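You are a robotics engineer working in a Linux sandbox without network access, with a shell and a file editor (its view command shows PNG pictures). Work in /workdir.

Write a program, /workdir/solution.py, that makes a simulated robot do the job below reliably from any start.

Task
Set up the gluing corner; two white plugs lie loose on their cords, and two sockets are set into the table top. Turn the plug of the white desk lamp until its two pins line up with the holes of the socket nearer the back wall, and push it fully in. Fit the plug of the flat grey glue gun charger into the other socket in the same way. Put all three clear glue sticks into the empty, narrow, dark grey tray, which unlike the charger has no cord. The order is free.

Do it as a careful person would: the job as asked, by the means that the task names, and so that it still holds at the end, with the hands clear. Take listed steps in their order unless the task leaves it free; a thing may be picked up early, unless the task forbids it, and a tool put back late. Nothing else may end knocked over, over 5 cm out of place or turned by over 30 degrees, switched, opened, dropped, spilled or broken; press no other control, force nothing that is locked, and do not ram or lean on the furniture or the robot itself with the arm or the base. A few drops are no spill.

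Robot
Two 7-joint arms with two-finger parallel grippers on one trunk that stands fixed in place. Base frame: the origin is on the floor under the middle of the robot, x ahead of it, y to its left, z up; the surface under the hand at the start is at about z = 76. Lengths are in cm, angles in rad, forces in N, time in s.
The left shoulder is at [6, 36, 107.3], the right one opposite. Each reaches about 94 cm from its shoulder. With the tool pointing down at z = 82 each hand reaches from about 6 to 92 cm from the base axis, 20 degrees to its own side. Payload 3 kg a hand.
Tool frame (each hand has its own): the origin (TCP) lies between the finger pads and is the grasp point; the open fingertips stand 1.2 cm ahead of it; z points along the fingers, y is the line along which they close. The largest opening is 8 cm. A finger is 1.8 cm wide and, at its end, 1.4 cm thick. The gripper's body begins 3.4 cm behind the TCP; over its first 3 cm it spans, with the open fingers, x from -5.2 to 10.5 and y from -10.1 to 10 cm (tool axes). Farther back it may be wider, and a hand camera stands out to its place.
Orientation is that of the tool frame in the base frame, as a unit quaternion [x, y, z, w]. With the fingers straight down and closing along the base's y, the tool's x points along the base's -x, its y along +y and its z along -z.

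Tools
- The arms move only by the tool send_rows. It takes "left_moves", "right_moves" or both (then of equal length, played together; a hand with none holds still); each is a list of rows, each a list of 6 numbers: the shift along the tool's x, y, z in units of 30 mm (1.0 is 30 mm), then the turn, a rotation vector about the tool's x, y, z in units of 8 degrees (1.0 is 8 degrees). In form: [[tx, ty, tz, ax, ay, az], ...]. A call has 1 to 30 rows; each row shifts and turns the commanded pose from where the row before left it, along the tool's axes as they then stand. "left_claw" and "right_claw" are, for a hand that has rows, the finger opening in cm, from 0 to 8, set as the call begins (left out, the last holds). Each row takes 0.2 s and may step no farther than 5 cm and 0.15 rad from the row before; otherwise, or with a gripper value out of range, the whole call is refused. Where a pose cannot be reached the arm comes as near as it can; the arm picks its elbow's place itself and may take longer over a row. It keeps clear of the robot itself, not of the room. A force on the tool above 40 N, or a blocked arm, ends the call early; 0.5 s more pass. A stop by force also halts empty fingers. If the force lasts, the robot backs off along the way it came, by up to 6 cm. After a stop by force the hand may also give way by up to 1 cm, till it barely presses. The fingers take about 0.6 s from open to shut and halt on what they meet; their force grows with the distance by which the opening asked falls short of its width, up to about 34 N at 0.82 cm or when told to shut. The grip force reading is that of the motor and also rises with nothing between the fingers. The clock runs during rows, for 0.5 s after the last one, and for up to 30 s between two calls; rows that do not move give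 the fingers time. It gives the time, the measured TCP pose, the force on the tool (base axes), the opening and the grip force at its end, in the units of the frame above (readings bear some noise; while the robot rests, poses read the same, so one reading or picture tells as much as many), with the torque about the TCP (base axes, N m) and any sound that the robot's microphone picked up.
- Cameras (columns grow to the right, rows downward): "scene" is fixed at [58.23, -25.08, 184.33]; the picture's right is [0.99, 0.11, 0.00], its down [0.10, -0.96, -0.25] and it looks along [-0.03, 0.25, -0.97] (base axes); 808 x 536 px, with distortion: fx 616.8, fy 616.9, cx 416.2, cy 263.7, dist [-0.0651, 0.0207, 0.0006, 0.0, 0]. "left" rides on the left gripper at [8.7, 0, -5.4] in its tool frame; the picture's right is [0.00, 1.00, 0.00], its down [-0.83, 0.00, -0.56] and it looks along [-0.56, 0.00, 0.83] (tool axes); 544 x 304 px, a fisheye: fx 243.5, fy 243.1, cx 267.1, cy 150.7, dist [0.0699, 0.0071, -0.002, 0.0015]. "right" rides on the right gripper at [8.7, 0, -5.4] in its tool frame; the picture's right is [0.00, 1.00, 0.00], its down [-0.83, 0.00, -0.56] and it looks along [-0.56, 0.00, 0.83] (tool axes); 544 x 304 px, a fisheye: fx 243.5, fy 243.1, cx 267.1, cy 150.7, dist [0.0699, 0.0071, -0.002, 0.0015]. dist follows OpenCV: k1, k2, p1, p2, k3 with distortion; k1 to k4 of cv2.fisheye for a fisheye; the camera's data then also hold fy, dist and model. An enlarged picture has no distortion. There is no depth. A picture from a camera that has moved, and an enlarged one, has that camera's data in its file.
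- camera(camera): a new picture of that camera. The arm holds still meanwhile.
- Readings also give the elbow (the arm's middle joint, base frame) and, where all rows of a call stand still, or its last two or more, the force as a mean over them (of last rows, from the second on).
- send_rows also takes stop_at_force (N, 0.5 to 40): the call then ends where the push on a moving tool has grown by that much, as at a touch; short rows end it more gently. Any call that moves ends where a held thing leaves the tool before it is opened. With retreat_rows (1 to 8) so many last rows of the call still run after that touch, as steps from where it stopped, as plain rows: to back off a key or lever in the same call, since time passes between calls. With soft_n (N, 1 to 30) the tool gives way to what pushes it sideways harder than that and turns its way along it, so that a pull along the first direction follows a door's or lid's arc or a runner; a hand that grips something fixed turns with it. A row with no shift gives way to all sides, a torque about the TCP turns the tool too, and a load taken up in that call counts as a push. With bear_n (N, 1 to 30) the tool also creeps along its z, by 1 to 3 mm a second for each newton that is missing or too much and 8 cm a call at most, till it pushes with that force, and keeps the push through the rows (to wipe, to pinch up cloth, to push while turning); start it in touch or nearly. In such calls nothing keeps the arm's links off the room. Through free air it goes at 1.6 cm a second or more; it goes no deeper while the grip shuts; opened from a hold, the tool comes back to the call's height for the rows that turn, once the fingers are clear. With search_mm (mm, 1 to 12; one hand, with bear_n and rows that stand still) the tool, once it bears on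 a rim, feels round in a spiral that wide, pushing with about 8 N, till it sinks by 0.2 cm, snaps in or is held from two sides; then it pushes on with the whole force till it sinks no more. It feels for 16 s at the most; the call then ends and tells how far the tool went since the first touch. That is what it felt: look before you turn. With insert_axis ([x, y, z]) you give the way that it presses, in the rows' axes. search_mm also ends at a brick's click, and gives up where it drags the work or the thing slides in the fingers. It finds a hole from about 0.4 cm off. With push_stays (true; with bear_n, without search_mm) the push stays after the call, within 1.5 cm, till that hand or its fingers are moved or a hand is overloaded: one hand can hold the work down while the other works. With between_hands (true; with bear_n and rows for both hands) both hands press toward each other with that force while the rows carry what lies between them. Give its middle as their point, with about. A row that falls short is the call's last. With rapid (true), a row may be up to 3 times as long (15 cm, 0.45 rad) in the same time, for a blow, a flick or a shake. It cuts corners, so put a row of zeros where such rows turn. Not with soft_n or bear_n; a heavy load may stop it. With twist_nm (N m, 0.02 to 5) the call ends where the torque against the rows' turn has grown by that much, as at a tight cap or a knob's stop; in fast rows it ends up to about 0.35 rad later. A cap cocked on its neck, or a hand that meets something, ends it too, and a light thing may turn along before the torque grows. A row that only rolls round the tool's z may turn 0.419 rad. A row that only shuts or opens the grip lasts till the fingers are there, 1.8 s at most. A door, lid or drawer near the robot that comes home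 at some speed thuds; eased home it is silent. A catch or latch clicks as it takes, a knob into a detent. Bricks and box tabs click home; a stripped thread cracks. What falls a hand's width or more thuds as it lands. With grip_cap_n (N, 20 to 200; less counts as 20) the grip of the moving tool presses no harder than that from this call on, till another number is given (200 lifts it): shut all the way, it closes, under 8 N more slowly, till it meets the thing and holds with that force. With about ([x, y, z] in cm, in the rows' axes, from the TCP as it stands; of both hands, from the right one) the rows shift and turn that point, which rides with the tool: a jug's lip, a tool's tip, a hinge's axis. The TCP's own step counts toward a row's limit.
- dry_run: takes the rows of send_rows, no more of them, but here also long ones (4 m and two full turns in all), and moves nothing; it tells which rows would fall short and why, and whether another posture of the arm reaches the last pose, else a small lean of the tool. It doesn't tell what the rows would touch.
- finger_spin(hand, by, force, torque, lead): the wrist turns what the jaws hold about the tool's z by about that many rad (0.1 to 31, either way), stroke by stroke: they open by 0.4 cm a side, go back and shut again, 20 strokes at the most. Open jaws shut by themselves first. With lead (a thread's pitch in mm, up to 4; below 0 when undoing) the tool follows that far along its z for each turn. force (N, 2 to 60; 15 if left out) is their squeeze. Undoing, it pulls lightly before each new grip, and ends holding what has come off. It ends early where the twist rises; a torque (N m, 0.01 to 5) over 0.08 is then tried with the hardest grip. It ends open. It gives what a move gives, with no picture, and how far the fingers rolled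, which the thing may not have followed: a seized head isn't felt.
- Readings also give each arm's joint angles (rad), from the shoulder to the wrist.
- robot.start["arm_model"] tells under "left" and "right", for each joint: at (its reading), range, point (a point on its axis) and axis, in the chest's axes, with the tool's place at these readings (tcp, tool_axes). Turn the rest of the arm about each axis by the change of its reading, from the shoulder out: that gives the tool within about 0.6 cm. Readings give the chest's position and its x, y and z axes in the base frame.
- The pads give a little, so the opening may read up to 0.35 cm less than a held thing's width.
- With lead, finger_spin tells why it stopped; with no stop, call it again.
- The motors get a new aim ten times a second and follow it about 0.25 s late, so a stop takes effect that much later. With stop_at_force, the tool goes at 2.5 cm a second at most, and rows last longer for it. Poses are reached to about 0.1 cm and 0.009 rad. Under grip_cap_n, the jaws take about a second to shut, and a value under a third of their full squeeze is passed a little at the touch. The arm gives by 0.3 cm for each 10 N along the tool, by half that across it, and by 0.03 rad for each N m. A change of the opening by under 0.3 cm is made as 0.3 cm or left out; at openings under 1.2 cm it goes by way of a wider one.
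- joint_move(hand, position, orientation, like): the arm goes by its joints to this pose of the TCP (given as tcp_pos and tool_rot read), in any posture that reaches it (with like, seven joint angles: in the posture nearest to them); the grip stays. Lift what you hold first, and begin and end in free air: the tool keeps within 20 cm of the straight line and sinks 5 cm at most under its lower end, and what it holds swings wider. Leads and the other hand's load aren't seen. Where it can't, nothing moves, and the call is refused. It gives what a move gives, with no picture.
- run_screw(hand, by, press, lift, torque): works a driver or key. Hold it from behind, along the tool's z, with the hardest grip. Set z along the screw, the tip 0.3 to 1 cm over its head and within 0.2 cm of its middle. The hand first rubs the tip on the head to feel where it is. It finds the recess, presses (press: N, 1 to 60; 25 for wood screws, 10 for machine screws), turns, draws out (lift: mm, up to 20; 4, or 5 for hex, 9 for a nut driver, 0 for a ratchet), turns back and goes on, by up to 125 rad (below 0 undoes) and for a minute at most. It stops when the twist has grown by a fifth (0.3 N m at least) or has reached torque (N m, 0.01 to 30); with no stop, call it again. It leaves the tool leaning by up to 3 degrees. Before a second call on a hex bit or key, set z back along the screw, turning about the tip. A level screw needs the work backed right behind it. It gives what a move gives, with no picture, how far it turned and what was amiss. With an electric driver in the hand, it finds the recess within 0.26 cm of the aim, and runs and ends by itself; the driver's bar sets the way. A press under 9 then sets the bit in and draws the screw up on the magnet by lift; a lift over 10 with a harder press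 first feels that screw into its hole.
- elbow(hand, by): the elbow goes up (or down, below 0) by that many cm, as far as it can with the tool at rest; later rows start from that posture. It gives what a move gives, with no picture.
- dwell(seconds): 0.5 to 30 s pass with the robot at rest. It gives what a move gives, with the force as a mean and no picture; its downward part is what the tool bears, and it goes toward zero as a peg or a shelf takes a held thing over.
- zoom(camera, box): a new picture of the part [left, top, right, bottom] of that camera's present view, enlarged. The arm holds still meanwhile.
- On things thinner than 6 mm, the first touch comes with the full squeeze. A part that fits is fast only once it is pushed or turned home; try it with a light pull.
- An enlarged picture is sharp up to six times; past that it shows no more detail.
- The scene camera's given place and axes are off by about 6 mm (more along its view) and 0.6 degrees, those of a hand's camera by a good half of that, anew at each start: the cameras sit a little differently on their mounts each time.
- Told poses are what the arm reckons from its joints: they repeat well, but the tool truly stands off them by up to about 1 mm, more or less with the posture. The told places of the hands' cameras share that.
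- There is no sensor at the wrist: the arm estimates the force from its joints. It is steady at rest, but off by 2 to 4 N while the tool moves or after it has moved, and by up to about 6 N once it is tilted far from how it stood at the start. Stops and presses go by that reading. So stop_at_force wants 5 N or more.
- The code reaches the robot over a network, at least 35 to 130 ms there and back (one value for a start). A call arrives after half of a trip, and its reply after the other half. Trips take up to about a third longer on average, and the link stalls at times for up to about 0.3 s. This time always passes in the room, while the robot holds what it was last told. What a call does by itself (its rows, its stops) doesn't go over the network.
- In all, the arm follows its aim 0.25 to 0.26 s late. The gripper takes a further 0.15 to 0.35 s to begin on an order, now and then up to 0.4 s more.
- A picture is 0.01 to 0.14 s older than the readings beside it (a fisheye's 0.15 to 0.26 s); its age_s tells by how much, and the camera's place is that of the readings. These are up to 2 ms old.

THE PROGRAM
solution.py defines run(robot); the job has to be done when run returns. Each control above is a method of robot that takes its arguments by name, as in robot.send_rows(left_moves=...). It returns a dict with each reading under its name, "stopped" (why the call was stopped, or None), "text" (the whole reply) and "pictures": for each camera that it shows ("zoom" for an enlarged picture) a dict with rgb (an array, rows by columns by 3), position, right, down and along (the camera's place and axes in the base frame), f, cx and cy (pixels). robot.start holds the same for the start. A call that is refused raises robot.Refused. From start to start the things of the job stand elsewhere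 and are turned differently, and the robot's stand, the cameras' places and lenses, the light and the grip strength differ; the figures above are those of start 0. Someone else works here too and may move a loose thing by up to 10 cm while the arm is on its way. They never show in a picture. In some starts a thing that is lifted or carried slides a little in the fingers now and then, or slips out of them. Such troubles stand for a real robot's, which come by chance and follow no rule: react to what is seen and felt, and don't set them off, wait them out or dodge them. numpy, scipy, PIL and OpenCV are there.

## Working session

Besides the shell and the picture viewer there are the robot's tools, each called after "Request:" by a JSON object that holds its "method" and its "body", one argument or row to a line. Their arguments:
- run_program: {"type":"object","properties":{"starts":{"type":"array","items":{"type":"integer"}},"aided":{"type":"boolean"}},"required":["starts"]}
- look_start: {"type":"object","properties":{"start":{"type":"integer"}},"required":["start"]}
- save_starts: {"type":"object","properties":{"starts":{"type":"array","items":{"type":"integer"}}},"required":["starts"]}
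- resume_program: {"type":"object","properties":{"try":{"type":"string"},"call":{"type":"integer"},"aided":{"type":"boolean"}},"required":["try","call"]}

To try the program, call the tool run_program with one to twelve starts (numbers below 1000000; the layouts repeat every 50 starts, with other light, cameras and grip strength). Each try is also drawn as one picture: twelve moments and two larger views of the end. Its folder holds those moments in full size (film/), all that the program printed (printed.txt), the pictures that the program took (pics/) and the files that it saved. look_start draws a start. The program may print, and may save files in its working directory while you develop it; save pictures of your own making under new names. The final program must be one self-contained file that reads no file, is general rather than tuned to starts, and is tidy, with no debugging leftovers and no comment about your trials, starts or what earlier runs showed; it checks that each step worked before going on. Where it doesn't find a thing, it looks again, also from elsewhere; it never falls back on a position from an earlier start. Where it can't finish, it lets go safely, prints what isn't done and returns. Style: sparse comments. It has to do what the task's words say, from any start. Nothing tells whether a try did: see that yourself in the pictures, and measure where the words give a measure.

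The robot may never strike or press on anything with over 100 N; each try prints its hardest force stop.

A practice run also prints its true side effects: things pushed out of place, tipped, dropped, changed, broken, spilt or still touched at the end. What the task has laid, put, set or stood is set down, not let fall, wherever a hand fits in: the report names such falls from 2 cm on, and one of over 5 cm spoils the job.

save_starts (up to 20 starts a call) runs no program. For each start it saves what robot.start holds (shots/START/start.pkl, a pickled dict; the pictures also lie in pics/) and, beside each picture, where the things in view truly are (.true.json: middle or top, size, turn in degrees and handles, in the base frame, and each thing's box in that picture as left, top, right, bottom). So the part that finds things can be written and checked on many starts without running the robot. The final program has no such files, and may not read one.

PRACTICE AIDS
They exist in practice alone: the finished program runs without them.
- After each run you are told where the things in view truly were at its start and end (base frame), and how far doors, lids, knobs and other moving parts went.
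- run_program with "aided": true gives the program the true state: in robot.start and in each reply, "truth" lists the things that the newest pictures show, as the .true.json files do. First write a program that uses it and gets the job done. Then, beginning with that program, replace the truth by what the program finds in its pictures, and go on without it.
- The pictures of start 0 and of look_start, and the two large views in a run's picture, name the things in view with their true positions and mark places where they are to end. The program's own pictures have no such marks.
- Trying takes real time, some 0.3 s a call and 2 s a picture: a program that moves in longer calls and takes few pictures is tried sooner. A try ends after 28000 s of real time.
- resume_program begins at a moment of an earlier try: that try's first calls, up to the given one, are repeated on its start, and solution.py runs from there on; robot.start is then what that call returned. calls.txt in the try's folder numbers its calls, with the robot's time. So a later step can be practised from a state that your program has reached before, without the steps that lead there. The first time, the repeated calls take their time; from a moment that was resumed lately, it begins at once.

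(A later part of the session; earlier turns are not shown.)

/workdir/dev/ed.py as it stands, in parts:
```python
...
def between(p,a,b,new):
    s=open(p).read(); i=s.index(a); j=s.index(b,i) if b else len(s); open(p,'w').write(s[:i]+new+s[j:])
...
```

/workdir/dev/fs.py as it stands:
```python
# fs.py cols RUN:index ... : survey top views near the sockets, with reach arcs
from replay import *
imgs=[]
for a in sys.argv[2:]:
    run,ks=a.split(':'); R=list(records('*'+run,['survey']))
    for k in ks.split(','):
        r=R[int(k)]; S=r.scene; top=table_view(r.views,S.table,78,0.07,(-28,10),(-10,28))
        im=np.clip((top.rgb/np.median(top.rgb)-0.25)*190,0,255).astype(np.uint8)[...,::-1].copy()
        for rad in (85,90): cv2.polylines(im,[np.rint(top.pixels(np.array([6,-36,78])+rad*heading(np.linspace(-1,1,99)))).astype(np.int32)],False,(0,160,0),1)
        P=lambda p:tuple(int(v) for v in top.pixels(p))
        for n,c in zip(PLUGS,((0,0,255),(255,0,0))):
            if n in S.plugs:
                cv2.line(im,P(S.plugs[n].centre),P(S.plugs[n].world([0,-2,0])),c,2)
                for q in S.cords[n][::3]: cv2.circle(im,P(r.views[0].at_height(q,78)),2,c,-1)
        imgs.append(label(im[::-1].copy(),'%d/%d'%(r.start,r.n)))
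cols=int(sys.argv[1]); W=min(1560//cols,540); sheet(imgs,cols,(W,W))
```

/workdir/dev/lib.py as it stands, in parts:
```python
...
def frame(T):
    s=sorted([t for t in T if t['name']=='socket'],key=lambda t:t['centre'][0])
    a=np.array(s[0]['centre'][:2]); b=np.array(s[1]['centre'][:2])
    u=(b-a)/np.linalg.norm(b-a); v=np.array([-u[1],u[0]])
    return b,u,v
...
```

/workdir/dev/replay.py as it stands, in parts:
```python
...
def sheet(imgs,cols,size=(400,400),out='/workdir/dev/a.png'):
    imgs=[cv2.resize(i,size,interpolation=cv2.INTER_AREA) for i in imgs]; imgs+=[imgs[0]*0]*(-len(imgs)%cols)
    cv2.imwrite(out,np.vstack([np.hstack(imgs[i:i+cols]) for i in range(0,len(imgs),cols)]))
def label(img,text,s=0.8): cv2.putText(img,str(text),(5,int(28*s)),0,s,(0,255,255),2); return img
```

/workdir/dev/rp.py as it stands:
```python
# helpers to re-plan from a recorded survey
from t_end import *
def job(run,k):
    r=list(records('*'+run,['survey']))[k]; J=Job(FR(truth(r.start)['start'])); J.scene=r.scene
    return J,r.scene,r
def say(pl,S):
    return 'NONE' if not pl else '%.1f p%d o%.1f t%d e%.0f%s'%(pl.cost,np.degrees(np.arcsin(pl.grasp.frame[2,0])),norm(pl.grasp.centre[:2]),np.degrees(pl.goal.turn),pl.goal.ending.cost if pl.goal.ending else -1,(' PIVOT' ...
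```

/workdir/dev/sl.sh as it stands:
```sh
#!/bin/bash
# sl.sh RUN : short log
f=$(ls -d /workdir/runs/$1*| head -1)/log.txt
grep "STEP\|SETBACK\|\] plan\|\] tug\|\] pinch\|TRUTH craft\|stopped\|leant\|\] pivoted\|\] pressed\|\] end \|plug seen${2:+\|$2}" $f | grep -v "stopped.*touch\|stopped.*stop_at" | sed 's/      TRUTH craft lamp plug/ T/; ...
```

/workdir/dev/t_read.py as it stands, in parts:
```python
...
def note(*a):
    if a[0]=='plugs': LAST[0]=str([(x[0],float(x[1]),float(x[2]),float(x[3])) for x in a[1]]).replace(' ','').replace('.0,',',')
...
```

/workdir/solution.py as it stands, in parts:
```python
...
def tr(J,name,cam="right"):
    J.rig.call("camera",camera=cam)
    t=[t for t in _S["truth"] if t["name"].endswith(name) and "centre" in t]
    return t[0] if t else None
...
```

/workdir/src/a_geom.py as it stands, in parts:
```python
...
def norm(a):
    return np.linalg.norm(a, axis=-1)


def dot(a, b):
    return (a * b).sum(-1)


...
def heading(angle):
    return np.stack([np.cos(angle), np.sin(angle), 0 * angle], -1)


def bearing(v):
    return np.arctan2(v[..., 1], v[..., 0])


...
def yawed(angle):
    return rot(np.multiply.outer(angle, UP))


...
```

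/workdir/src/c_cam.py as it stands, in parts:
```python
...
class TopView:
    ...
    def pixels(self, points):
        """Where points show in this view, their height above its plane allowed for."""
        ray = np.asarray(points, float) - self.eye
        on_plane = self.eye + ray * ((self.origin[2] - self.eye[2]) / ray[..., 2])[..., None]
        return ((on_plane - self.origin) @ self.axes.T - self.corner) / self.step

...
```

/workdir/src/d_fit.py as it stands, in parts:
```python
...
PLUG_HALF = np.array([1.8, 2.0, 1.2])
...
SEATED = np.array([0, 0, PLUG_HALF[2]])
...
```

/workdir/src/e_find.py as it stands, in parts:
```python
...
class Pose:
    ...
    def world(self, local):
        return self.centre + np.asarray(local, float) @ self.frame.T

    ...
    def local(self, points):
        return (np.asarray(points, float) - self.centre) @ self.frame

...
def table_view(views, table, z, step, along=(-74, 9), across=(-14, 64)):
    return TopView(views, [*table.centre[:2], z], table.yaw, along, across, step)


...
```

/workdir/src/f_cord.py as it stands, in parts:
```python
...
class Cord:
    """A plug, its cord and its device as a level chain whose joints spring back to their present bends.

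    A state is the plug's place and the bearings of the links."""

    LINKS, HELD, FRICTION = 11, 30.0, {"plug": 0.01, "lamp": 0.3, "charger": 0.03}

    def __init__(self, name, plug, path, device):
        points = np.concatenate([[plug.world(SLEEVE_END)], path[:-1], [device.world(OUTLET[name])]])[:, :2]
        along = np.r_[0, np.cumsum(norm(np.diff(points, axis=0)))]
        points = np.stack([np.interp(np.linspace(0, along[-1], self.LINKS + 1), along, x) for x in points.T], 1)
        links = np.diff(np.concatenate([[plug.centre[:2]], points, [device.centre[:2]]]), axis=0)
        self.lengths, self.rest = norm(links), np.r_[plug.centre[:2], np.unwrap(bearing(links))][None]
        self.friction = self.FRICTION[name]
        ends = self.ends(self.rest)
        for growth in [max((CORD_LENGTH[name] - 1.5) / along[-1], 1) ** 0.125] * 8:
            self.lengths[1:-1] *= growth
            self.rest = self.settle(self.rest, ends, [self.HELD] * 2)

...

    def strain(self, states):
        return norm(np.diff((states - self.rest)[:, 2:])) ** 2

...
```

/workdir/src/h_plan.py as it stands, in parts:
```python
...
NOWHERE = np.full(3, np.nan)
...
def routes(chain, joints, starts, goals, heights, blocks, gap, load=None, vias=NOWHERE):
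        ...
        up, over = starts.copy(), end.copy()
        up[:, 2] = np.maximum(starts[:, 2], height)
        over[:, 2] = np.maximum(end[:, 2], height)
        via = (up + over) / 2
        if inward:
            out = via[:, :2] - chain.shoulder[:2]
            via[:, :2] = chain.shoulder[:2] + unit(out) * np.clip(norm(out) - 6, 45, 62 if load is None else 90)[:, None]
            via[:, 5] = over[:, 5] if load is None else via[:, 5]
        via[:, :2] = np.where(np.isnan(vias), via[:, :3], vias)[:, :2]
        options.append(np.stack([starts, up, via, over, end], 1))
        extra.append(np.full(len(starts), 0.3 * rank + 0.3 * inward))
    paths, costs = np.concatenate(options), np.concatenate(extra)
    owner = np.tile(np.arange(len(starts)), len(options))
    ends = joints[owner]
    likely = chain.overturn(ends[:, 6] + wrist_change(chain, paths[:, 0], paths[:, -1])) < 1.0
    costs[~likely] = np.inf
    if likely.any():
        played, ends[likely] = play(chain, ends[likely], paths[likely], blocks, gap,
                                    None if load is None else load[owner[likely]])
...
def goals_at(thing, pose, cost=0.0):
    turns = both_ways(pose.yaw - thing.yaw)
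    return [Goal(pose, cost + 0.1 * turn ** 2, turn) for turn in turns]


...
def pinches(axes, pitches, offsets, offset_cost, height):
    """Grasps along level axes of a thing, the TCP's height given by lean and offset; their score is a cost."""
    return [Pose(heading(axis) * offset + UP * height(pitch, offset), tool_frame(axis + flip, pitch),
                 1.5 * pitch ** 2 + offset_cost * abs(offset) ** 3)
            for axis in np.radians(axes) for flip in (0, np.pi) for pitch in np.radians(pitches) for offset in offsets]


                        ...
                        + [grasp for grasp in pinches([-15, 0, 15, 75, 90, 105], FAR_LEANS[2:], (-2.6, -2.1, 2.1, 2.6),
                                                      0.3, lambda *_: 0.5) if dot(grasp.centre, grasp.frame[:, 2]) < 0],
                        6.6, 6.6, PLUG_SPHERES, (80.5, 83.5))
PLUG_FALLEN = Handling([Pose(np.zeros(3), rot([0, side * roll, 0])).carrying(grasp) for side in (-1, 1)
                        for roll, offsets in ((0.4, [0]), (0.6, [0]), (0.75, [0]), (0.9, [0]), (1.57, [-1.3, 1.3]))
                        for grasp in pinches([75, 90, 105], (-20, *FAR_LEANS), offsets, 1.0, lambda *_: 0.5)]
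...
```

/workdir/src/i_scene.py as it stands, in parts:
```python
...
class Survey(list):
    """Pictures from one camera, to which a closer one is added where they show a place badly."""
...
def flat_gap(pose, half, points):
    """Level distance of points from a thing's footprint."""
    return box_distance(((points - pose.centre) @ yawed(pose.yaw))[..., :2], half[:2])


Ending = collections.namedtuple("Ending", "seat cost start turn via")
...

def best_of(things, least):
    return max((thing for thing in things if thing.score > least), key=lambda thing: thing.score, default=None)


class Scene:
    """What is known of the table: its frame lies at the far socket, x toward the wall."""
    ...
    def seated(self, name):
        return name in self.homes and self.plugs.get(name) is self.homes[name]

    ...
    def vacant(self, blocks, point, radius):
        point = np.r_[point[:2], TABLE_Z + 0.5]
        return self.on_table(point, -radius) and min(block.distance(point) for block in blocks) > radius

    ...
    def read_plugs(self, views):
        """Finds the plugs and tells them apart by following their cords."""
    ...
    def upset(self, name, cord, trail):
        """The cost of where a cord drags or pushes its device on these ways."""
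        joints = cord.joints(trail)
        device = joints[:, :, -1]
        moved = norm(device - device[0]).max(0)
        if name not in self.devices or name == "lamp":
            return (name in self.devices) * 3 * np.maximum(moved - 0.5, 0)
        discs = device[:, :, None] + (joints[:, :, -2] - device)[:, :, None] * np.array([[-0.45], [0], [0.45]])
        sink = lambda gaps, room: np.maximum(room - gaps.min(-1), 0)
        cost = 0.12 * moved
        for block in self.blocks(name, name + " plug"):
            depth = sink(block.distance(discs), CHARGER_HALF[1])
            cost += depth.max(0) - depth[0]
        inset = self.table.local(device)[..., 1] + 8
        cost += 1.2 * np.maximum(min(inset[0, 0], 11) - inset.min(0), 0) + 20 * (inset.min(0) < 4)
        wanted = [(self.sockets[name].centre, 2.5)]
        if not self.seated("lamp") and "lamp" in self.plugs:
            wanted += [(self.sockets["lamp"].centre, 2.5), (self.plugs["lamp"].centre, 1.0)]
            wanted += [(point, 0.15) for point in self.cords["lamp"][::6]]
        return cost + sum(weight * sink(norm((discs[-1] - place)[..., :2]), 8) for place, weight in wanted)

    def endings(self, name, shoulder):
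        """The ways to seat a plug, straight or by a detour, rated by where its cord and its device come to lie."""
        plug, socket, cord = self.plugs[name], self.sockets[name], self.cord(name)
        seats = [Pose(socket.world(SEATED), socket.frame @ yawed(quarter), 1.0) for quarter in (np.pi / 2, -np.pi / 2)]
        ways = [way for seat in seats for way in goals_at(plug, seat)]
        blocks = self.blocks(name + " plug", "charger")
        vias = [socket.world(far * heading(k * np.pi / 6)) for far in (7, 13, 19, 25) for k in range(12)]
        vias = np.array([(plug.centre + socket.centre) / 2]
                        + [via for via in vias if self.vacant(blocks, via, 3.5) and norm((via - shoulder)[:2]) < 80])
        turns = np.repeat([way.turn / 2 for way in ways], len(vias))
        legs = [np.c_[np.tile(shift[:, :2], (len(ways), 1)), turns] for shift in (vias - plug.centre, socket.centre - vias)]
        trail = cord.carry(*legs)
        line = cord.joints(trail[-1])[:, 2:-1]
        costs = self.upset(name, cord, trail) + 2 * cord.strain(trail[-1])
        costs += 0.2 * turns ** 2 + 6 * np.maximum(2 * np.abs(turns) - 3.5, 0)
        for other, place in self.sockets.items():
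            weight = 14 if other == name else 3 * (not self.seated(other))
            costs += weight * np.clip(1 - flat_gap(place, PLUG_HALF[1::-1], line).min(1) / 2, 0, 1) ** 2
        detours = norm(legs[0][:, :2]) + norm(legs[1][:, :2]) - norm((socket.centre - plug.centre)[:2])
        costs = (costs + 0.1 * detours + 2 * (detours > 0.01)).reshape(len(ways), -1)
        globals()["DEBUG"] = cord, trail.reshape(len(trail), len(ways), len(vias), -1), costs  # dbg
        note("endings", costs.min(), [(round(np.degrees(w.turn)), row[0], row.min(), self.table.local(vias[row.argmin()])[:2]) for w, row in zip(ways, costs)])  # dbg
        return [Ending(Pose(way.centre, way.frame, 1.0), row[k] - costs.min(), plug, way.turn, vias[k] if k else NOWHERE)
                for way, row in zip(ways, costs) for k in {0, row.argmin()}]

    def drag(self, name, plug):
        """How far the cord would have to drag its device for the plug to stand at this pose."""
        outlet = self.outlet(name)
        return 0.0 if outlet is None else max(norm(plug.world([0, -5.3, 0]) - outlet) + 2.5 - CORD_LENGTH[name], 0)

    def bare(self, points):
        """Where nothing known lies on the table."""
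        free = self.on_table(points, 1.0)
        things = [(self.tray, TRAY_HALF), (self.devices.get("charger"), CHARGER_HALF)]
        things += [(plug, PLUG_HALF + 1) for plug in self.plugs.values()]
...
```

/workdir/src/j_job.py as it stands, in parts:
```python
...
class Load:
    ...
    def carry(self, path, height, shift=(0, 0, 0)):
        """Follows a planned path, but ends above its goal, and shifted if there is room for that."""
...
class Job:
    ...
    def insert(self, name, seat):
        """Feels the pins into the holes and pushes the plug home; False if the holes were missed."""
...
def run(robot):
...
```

```bash
cd /workdir/dev; cat t_end.py t_plan.py t6.py; sleep 420; cat read.txt
```

```text
from replay import *
class FR:
    def __init__(s,d): s.start=d
def setup(i):
    T=truth(i); J=Job(FR(T['start'])); table=Pose(T['o']+[0,0,.9],yawed(T['ang'])); S=J.scene=Scene(table)
    V=Survey(None,[View(T['start']['pictures']['scene'])])
    P=[Pose(np.r_[T[k]['centre'][:2],79.05],yawed(np.radians(T[k]['yaw'])),0.9) for k in ('lamp','chg')]
    S.plugs=dict(zip(PLUGS,P)); S.plugs_in=lambda v:P
    S.read_lamp(V)
    if 'lamp' not in S.devices and i!=48: S.devices['lamp']=Pose(table.world([-3,25,-.9]),table.frame@yawed(np.pi))
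    if T['charger']:
        c=Pose(T['charger']['centre'],yawed(np.radians(T['charger']['yaw']))); S.devices['charger']=c
    else: S.read_boxes(V)
    if T['tray']: S.tray=Pose(T['tray']['centre'],yawed(np.radians(T['tray']['yaw'])))
    S.read_plugs(V)
    for n,p in zip(PLUGS,P):
        if S.plugs.get(n) is not p: S.plugs[n]=p; S.cords[n]=np.zeros((0,3))
    return J,S,V
def one(i):
    J,S,V=setup(i); top=table_view(V,S.table,77.5,0.15,(-60,10),(-18,32))
    im=np.clip((top.rgb/np.median(top.rgb)-0.3)*220,0,255).astype(np.uint8)[...,::-1].copy()
    P=lambda pts:np.rint(top.pixels(pts)).astype(np.int32); out=[]
    for n,col in zip(PLUGS,((0,0,255),(255,0,0))):
        t=time.time(); En=S.endings(n,J.rig.arms[0].chain.shoulder); C,tr,c=Scene.endings.__globals__['DEBUG']; w,k=np.unravel_index(c.argmin(),c.shape)
        j=C.joints(tr[:,w,k]); cv2.polylines(im,[P(j[-1])],False,col,2); cv2.polylines(im,[P(j[0])],False,(0,200,255),1)
        if n=='charger':
            cv2.polylines(im,[P(j[:,-1])],False,(0,160,0),2); f=Pose(j[-1,-1],yawed(tr[-1,w,k,-1]))
            cv2.polylines(im,[P(f.world(CHARGER_HALF*[[1,1,0],[1,-1,0],[-1,-1,0],[-1,1,0]]))],True,col,1)
        if k: cv2.polylines(im,[P(j[:,0])],False,(255,0,255),1)
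        out.append('%s %.1f: '%(n[0],c.min())+' '.join('%d%s=%.0f'%(np.degrees(e.turn),'v'*(e.via is not None),e.cost) for e in sorted(En,key=lambda e:e.cost)[:4]))
    return label(im[::-1].copy(),i,1.1),'%d '%i+' | '.join(out)+' %.1fs'%(time.time()-t)
if __name__=='__main__':
    from multiprocessing import Pool
    with Pool(2) as p: R=p.map(one,eval(sys.argv[1]))
    print('\n'.join(r[1] for r in R)); cols=int(sys.argv[2]); W=1560//cols; sheet([r[0] for r in R],cols,(W,W*50//70))
from t_end import *
def plan(i):
    J,S,V=setup(i); out=[]; t=time.time(); arm=J.rig.arms[0]
    for n in PLUGS:
        own=[n+' plug']+(['charger'] if n=='charger' and S.charger_gap(S.sockets[n].centre)<5 else [])
        B=S.blocks(*own); P=S.plugs[n]; En=S.endings(n,arm.chain.shoulder)
        pl=J.plan_plug(B,n,En,P)
        out.append('NONE' if not pl else '%.1f p%d o%.1f t%d e%.0f%s'%(pl.cost,np.degrees(np.arcsin(pl.grasp.frame[2,0])),norm(pl.grasp.centre[:2]),np.degrees(pl.goal.turn),pl.goal.ending.cost if pl.goal.ending else -1,(' PIVOT' if pl.goal.facing.any() else '')+(' VIA' if not np.isnan(pl.goal.via[0]) else '')+(' FETCH %s'%S.table.local(pl.goal.centre)[:2].round() if not pl.goal.ending else '')+(' skew %d'%np.degrees(pl.skew) if pl.skew else '')))
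    return '%d %s %.0fs'%(i,' | '.join(out),time.time()-t)
if __name__=='__main__':
  from multiprocessing import Pool
  with Pool(2) as p:
    for r in p.imap(plan,list(map(int,sys.argv[1:])) or range(50)): print(r,flush=True)
from rp import *
def pic(run,k,name,win):
    J,S,r=job(run,k); V=Survey(None,r.views); top=table_view(V,S.table,77.5,0.1,*win)
    P=lambda pts:np.rint(top.pixels(pts)).astype(np.int32)
    En=S.endings(name,J.rig.arms[0].chain.shoulder); C,tr,c=Scene.endings.__globals__['DEBUG']; out=[]
    for w in np.argsort(c.min(1))[:3]:
        im=np.clip((top.rgb/np.median(top.rgb)-0.3)*220,0,255).astype(np.uint8)[...,::-1].copy(); k=c[w].argmin()
        j=C.joints(tr[:,w,k]); cv2.polylines(im,[P(j[-1])],False,(255,0,0),2); cv2.polylines(im,[P(j[0])],False,(0,0,255),1)
        cv2.polylines(im,[P(j[:,-1])],False,(0,160,0),2); f=Pose(j[-1,-1],yawed(tr[-1,w,k,-1]))
        cv2.polylines(im,[P(f.world(CHARGER_HALF*[[1,1,0],[1,-1,0],[-1,-1,0],[-1,1,0]]))],True,(255,0,0),1)
        cv2.polylines(im,[P(j[:,0])],False,(255,0,255),1)
        out.append(label(im[::-1].copy(),'%d: %.1f'%(np.degrees(tr[-1,w,k,2]-tr[0,w,k,2]),c[w,k])))
    return out
if __name__=='__main__':
    sheet(pic(sys.argv[1],int(sys.argv[2]),sys.argv[3],((-62,8),(-16,30))),2,(700,460))
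```

```bash
cd /workdir/dev; sleep 400; cat read.txt; python3 fs.py 3 041_start393:0,1,2 041_start391:0,1 041_start388:0
```

```text
(no output)
```

View /workdir/dev/a.png

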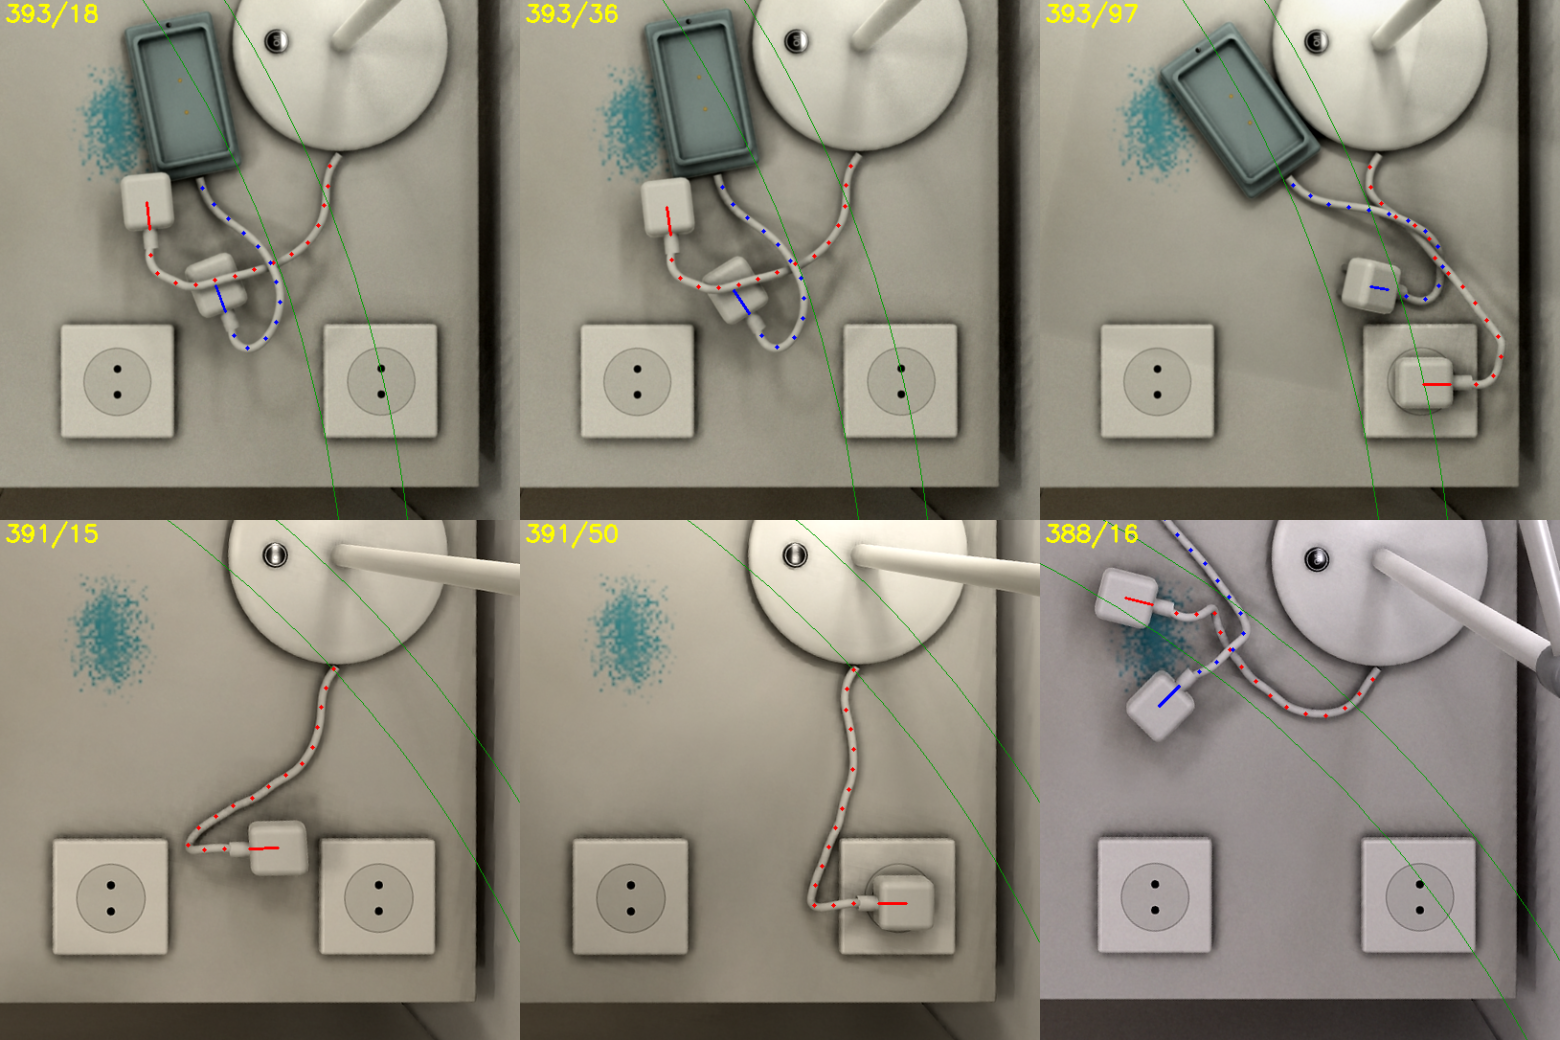

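```bash
cd /workdir/dev; cat read.txt; ./sl.sh 041_start393 | awk -F'[][]' '$2>=97 && $2<175' | head -40; ./sl.sh 041_start391 endings | awk -F'[][]' '$2>=50 && $2<140' | head -24; python3 t6.py 041_start391 1 charger
```

```text
[97]  T err [-0.02 -0.20 -0.05] z 77.20 yaw err -0.33 tilt 0.00 true 0
[97] STEP charger
[99] plug seen [-0.53 -0.26 0.30] 0.32 31.64
[99] plan 15.54 grasp [-0.54 0.84 0.40] 52.00 skew 0.00 goal [-10.34 6.11 1.74] turn 30.00
[101] plug seen [0.51 0.34 -0.30] 0.47 40.01
[101] SETBACK the cord cannot be reached
[111]  T err [-0.02 -0.20 -0.05] z 77.20 yaw err -0.33 tilt 0.00 true 0
[111] STEP charger
[113] plug seen [-0.37 -0.04 -0.10] 0.31 42.79
[113] SETBACK the cord cannot be reached
[128]  T err [-0.02 -0.20 -0.05] z 77.20 yaw err -0.33 tilt 0.00 true 0
[128] STEP charger
[128] plan 1.41 grasp [0.00 0.00 0.70] -10.00 skew 0.00 goal [-19.50 -0.00 1.20] turn 12.44
[130] plug seen [0.11 -0.09 -1.08] 0.39 45.78
[132] plug seen [0.54 0.12 -1.03] 0.30 44.56
[132] tug [-4.77 7.39 1.60] [-13.53 2.57 1.60] 4.33 138.00 0.00
[135]     row 3  changed by as much as was asked; the commanded pose now l
[137] pinch 2.50 0.00
[139]     row 2  changed by as much as was asked; the commanded pose now l
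[141] pinch 0.80 0.00
[143]     row 2  changed by as much as was asked; the commanded pose now l
[145] pinch -0.80 0.00
[158]  T err [-0.02 -0.20 -0.05] z 77.20 yaw err -0.33 tilt 0.00 true 0
[158] STEP charger
[160] plug seen [0.09 0.03 0.02] 0.34 40.83
[160] tug [-4.15 9.97 1.60] [-14.09 8.87 1.60] 10.02 138.00 0.00
[166] pinch 2.50 0.00
[168]     row 2  changed by as much as was asked; the commanded pose now l
[169]     row 1 (right hand): the held thing left the tool; the commanded pose is now the measured one
[170] pinch 0.80 0.00
[172]     row 1  changed by as much as was asked; the commanded pose now l
[174] pinch -0.80 0.00
[50]  T err [0.17 -0.04 -0.05] z 77.20 yaw err 0.20 tilt 0.00 true 0
[50] STEP charger
[50] endings 8.54 ((-93 8.54 8.54 [-37.01 -2.79]) (267 25.17 25.17 [-37.01 -2.79]) (87 17.31 17.31 [-37.01 -2.79]) (-273
[50] plan 0.62 grasp [0.00 0.00 0.70] 10.00 skew 0.00 goal [-19.50 0.00 1.20] turn -92.71
[52] plug seen [0.69 -0.53 0.14] 0.46 3.66
[52] plan 0.38 grasp [0.00 0.00 0.70] 0.00 skew 0.00 goal [-19.50 0.00 1.20] turn -91.50
[76] end 1.21 [4.91 -0.95 7.36] False
[82]     row 7  changed by as much as was asked; the commanded pose now l
[89] pressed [-0.26 -0.06 0.75] False
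[99]  T err [0.17 -0.04 -0.05] z 77.20 yaw err 0.20 tilt 0.00 true 0
[99] SETBACK the plug stands on its cord
[105]  T err [0.17 -0.04 -0.05] z 77.20 yaw err 0.20 tilt 0.00 true 0
[105] STEP charger
[105] endings 5.24 ((-1 14.02 14.02 [-19.72 0.22]) (359 59.91 38.20 [-13.00 11.26]) (179 9.08 9.08 [-19.72 0.22]) (-181 
[105] plan 0.76 grasp [0.00 0.00 0.70] 0.00 skew 0.00 goal [-19.50 0.00 1.20] turn -181.11
[107] plug seen [0.14 -0.76 -1.12] 0.42 0.00
[107] plan 0.38 grasp [0.00 0.00 0.70] 0.00 skew 0.00 goal [-19.50 0.00 1.20] turn -179.54
[122]     row 7  changed by as much as was asked; the commanded pose now l
[131] end 1.32 [9.03 -0.62 0.03] False
[138]     row 8  changed by as much as was asked; the commanded pose now l
```

View /workdir/dev/a.png

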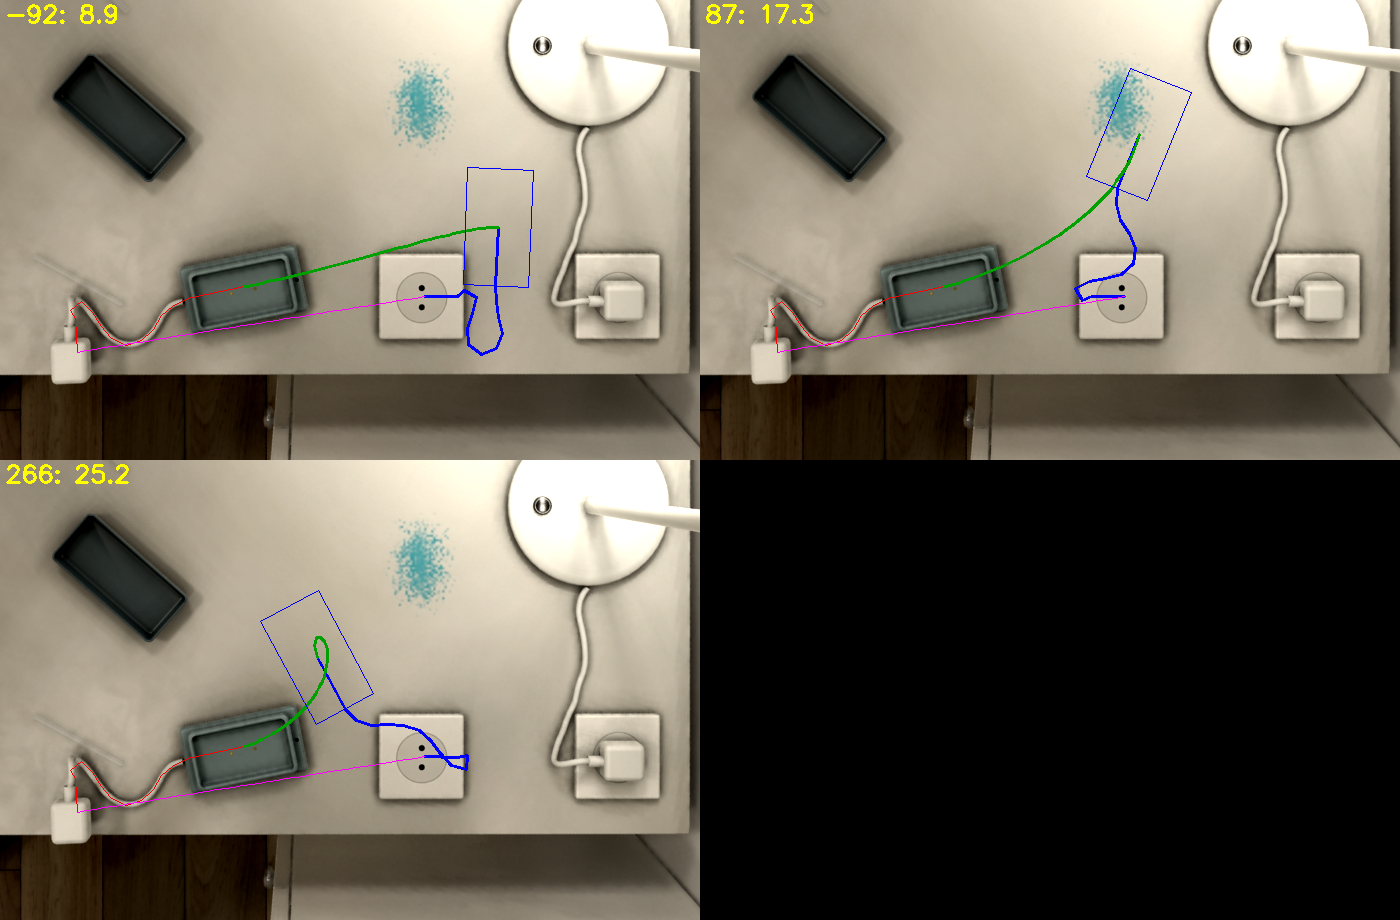

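```bash
cd /workdir; cat dev/read.txt; python3 - <<'E'
import sys; sys.path.insert(0,'dev'); from ed import *
between(I,'    def endings(self','    def drag(','''    def endings(self, name, shoulder):
        """The ways to seat a plug, rated by where its cord and its device come to lie.

        A detour leads through a via: a place, and how much the plug's turn there is ahead of half its whole turn."""
        plug, socket, cord = self.plugs[name], self.sockets[name], self.cord(name)
        blocks, endings = self.blocks(name + " plug", "charger"), []
        places = [socket.world(far * heading(k * np.pi / 6)) for far in (7, 13, 19, 25) for k in range(12)]
        places = [place for place in places if self.vacant(blocks, place, 3.5) and norm((place - shoulder)[:2]) < 80]
        vias = np.array([(*place[:2], ahead) for ahead in ((0, -1, 1, -2, 2) if name == "charger" else [0])
                         for place in [(plug.centre + socket.centre) / 2] + places])
        globals()["DEBUG"] = cord, [], []  # dbg
        for quarter in (np.pi / 2, -np.pi / 2):
            for way in goals_at(plug, Pose(socket.world(SEATED), socket.frame @ yawed(quarter))):
                legs = vias - [*plug.centre[:2], -way.turn / 2], [*socket.centre[:2], way.turn / 2] - vias
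                trail = cord.carry(*legs)
                joints = cord.joints(trail[-1])
                line = np.concatenate(np.linspace(joints[:, 2:-2], joints[:, 3:-1], 3, endpoint=False), 1)
                costs = self.upset(name, cord, trail) + 2 * cord.strain(trail[-1]) + snag(way, line)
                costs += 8 * np.maximum(np.abs(cord.winding(trail)) - 2.8, 0)
                for other, place in self.sockets.items():
                    if other != name and not self.seated(other):
                        costs += 3 * np.clip(1 - flat_gap(place, PLUG_HALF, line).min(1) / 2, 0, 1) ** 2
                swing = np.ptp([0 * costs, legs[0][:, 2], 0 * costs + way.turn], axis=0)
                detour = sum(norm(leg[:, :2]) for leg in legs) - norm(sum(legs)[:, :2])
                costs += 0.05 * swing ** 2 + 6 * np.maximum(swing - 3.5, 0) + np.abs(vias[:, 2])
                costs += 0.1 * detour + 2 * (detour > 0.01)
                DEBUG[1].append(trail), DEBUG[2].append(costs)  # dbg
                note("ending", round(np.degrees(way.turn)), costs[0], costs.min(), self.table.local(vias[costs.argmin()])[:2], vias[costs.argmin(), 2]) if costs.min() < 40 else 0  # dbg
                endings += [Ending(Pose(way.centre, way.frame, 1.0), costs[k], plug, way.turn, vias[k] if k else NOWHERE)
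                            for k in {0, costs[:len(places) + 1].argmin(), costs.argmin()}]
        least = min(ending.cost for ending in endings)
        return [ending._replace(cost=ending.cost - least) for ending in endings if ending.cost < least + 35]

''')
sub(I,'''def best_of(''','''def snag(seat, lines):
    """The cost of cords that run close by a seated plug or under it, the more the farther forward."""
    x, y, _ = np.moveaxis(seat.local(lines), -1, 0)
    forward = np.minimum(y, 5 - y) + 2.3 - 4 * np.maximum(np.abs(x) - PLUG_HALF[0], 0)
    return 14 * np.clip(1 - flat_gap(seat, PLUG_HALF, lines).min(1) / 2, 0, 1) ** 2 + 3 * forward.max(1, initial=0)


def best_of(''')
sub(I,'cost += depth.max(0) - depth[0]','cost += 2.5 * (depth.max(0) - depth[0])')
sub(F,'''        along = np.r_[0, np.cumsum''','''        free = points[np.flatnonzero(norm(points - plug.centre[:2]) < 2.6).max(initial=0):] - plug.centre[:2]
        self.wound = np.unwrap(np.r_[0, bearing(free) - bearing(-plug.frame[:, 1])])[-1]
        along = np.r_[0, np.cumsum''')
sub(F,'''    def strain(self''','''    def winding(self, trail):
        """How far the cord runs round its plug in the end, counted from the sleeve."""
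        joints = self.joints(trail)
        angles = np.unwrap(bearing(joints[:, :, -2] - joints[:, :, 0]), axis=0) - trail[:, :, 2]
        return self.wound + angles[-1] - angles[0]

    def strain(self''')
sub(F,'"lamp": 0.3','"lamp": 0.6')
sub(H,'''        via[:, :2] = np.where(np.isnan(vias), via[:, :3], vias)[:, :2]
''','''        via[:, :2] = np.where(np.isnan(vias), via[:, :3], vias)[:, :2]
        via[:, 5] += np.nan_to_num(vias[..., 2])
''')
sub(H,'''if dot(grasp.centre, grasp.frame[:, 2]) < 0],
''','''if dot(grasp.centre, grasp.frame[:, 2]) < 0]
                        + [Pose(-back * grasp.frame[:, 2], grasp.frame, 1 + back ** 2) for back in (0.6, 1.4, 2.1)
                           for grasp in pinches([72, 90, 108], (62, 72, 82, 92, 102), [0], 0.0, lambda *_: 0.0)],
''')
for f in ('dev/t_end.py','dev/t6.py'):
    sub(f,"C,tr,c=Scene.endings.__globals__['DEBUG'];","C,tr,c=Scene.endings.__globals__['DEBUG']; tr=np.stack(tr,1); c=np.array(c);")
sub('dev/t_end.py',"'v'*(e.via is not None)","'' if np.isnan(e.via[0]) else 'v%d'%e.via[2]")
E
cd dev; export OMP_NUM_THREADS=1; python3 t_end.py "[5,6,9,18,20,38,41,43,49]" 3
```

```text
5 l 17.6: 13=0 -166=0 193=4 | c 7.3: 103v2=0 103v0=0 103=8 -76v2=10 0.7s
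6 l 18.7: 88=0 -91=6 268=25 | c 2.4: 25=0 205v0=8 205=12 -154v1=35 0.3s
9 l 7.1: -72=0 107=0 | c 27.3: -162v-1=0 17v-1=2 17v0=6 197v-1=18 0.8s
18 l 2.8: 5=0 185=0 | c 2.4: -105=0 74v-2=3 74=5 -285v1=18 0.5s
20 l 22.8: 66=0 -113=13 246=18 | c 6.2: 61=0 241v0=9 241=18 -298v-2=33 0.8s
38 l 3.2: 194=0 14=1 | c 5.3: 134v1=0 134=0 -45v2=5 -45v0=9 0.6s
41 l 0.4: -3=0 -183=10 176v0=31 | c 5.2: 87v2=0 -92v2=9 -272v-2=13 87=19 0.7s
43 l 1.2: 84=0 264=15 | c 7.2: 68v2=0 68=0 248=7 0.7s
49 l 14.6: 176=0 356=17 -3=22 | c 2.1: -81=0 98=1 278v2=17 278v0=33 0.3s
```

View /workdir/dev/a.png

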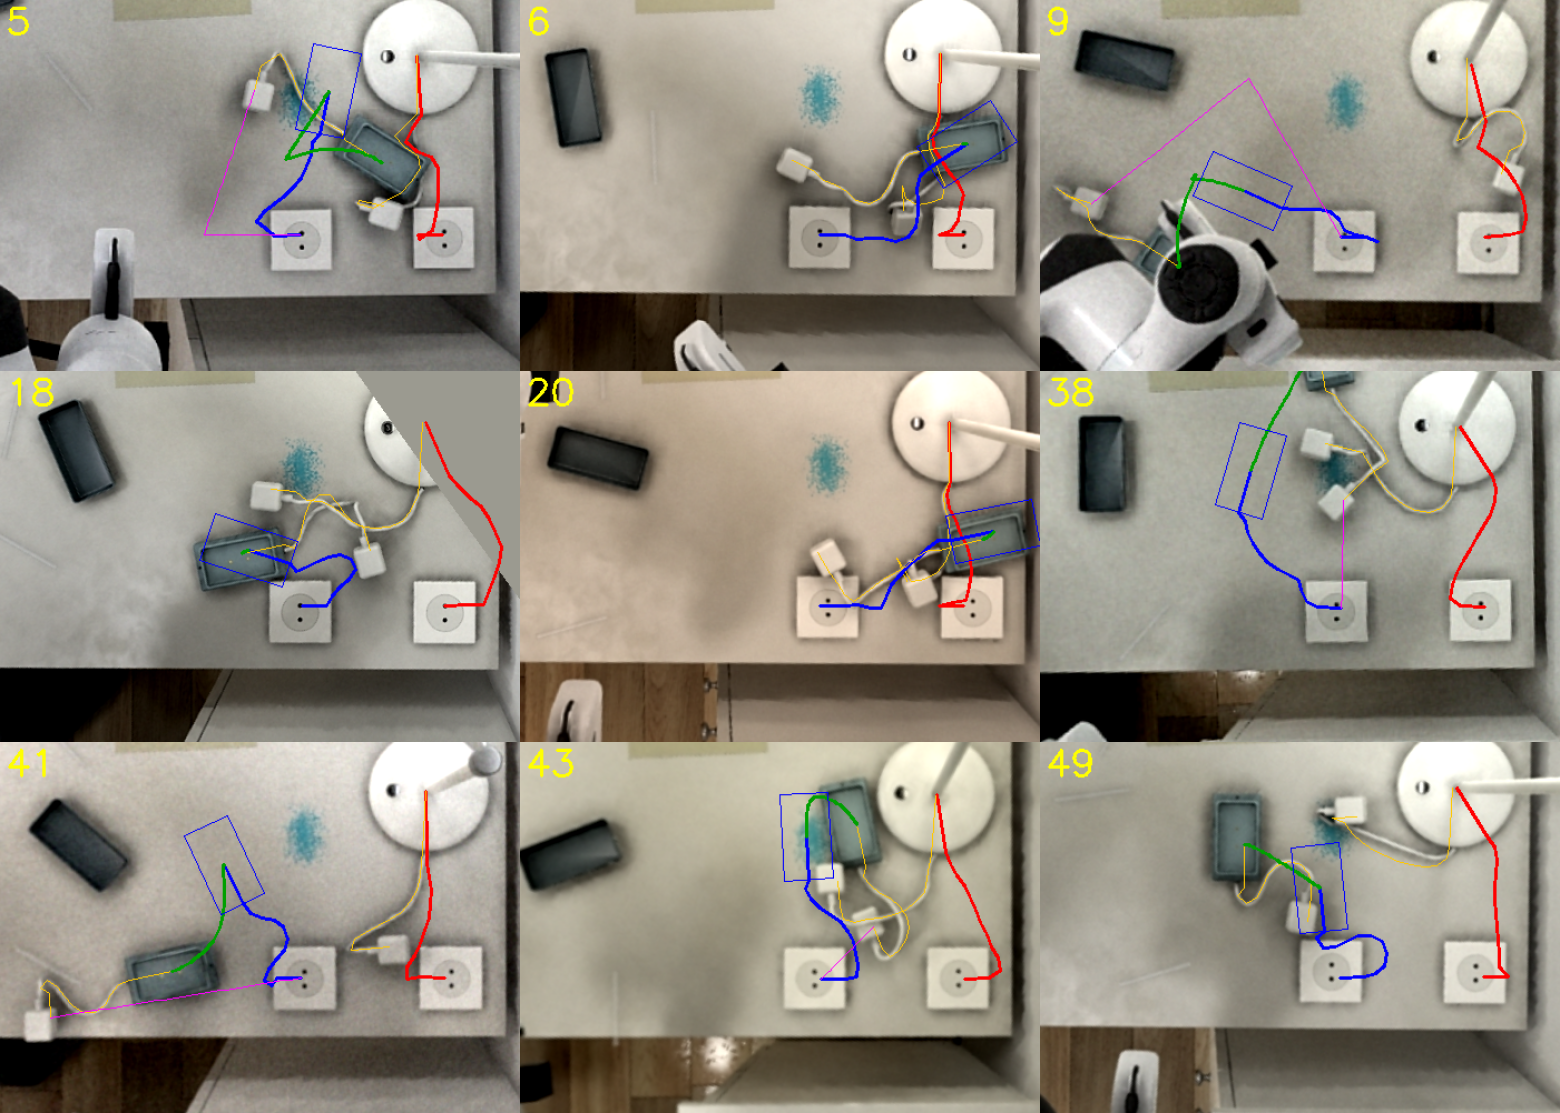

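```bash
cd /workdir/dev; pgrep -f t_read | wc -l; cat read.txt; cat > t6.py <<'E'
# t6.py RUN:k:name ... : best endings drawn
from rp import *
def pic(run,k,name):
    J,S,r=job(run,int(k)); V=Survey(None,r.views); S.plugs=dict(S.homes); S.read_plugs(V); name={'l':'lamp','c':'charger'}[name]
    top=table_view(V,S.table,77.5,0.07,*(((-20,9),(-7,22)) if name=='lamp' else ((-58,-8),(-14,36))))
    P=lambda pts:np.rint(top.pixels(pts)).astype(np.int32)
    En=S.endings(name,J.rig.arms[0].chain.shoulder); C,tr,c=Scene.endings.__globals__['DEBUG']; tr=np.stack(tr,1); c=np.array(c)
    im=np.clip((top.rgb/np.median(top.rgb)-0.3)*200,0,255).astype(np.uint8)[...,::-1].copy(); s='%s w%d '%(run[-3:],np.degrees(C.wound))
    cv2.polylines(im,[P(C.joints(tr[0,0,0]))],False,(0,200,255),1)
    for w,col in zip(np.argsort(c.min(1)),((0,0,255),(255,0,0),None)):
        k=c[w].argmin(); j=C.joints(tr[:,w,k]); s+='%d:%.0f '%(np.degrees(tr[-1,w,k,2]-tr[0,w,k,2]),c[w,k])
        if col: cv2.polylines(im,[P(j[-1])],False,col,2); cv2.polylines(im,[P(j[:,0])],False,(255,0,255),1)
    return label(im[::-1].copy(),s,im.shape[0]/650)
if __name__=='__main__':
    sheet([pic(*a.split(':')) for a in sys.argv[1:]],min(4,len(sys.argv)-1),(390,390))
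E
OMP_NUM_THREADS=1 python3 t6.py 039_start305:1:l 039_start305:2:l 041_start356:0:l 041_start356:2:l 041_start370:0:l 041_start370:4:l 041_start399:0:l 041_start359:0:c
```

```text
3
```

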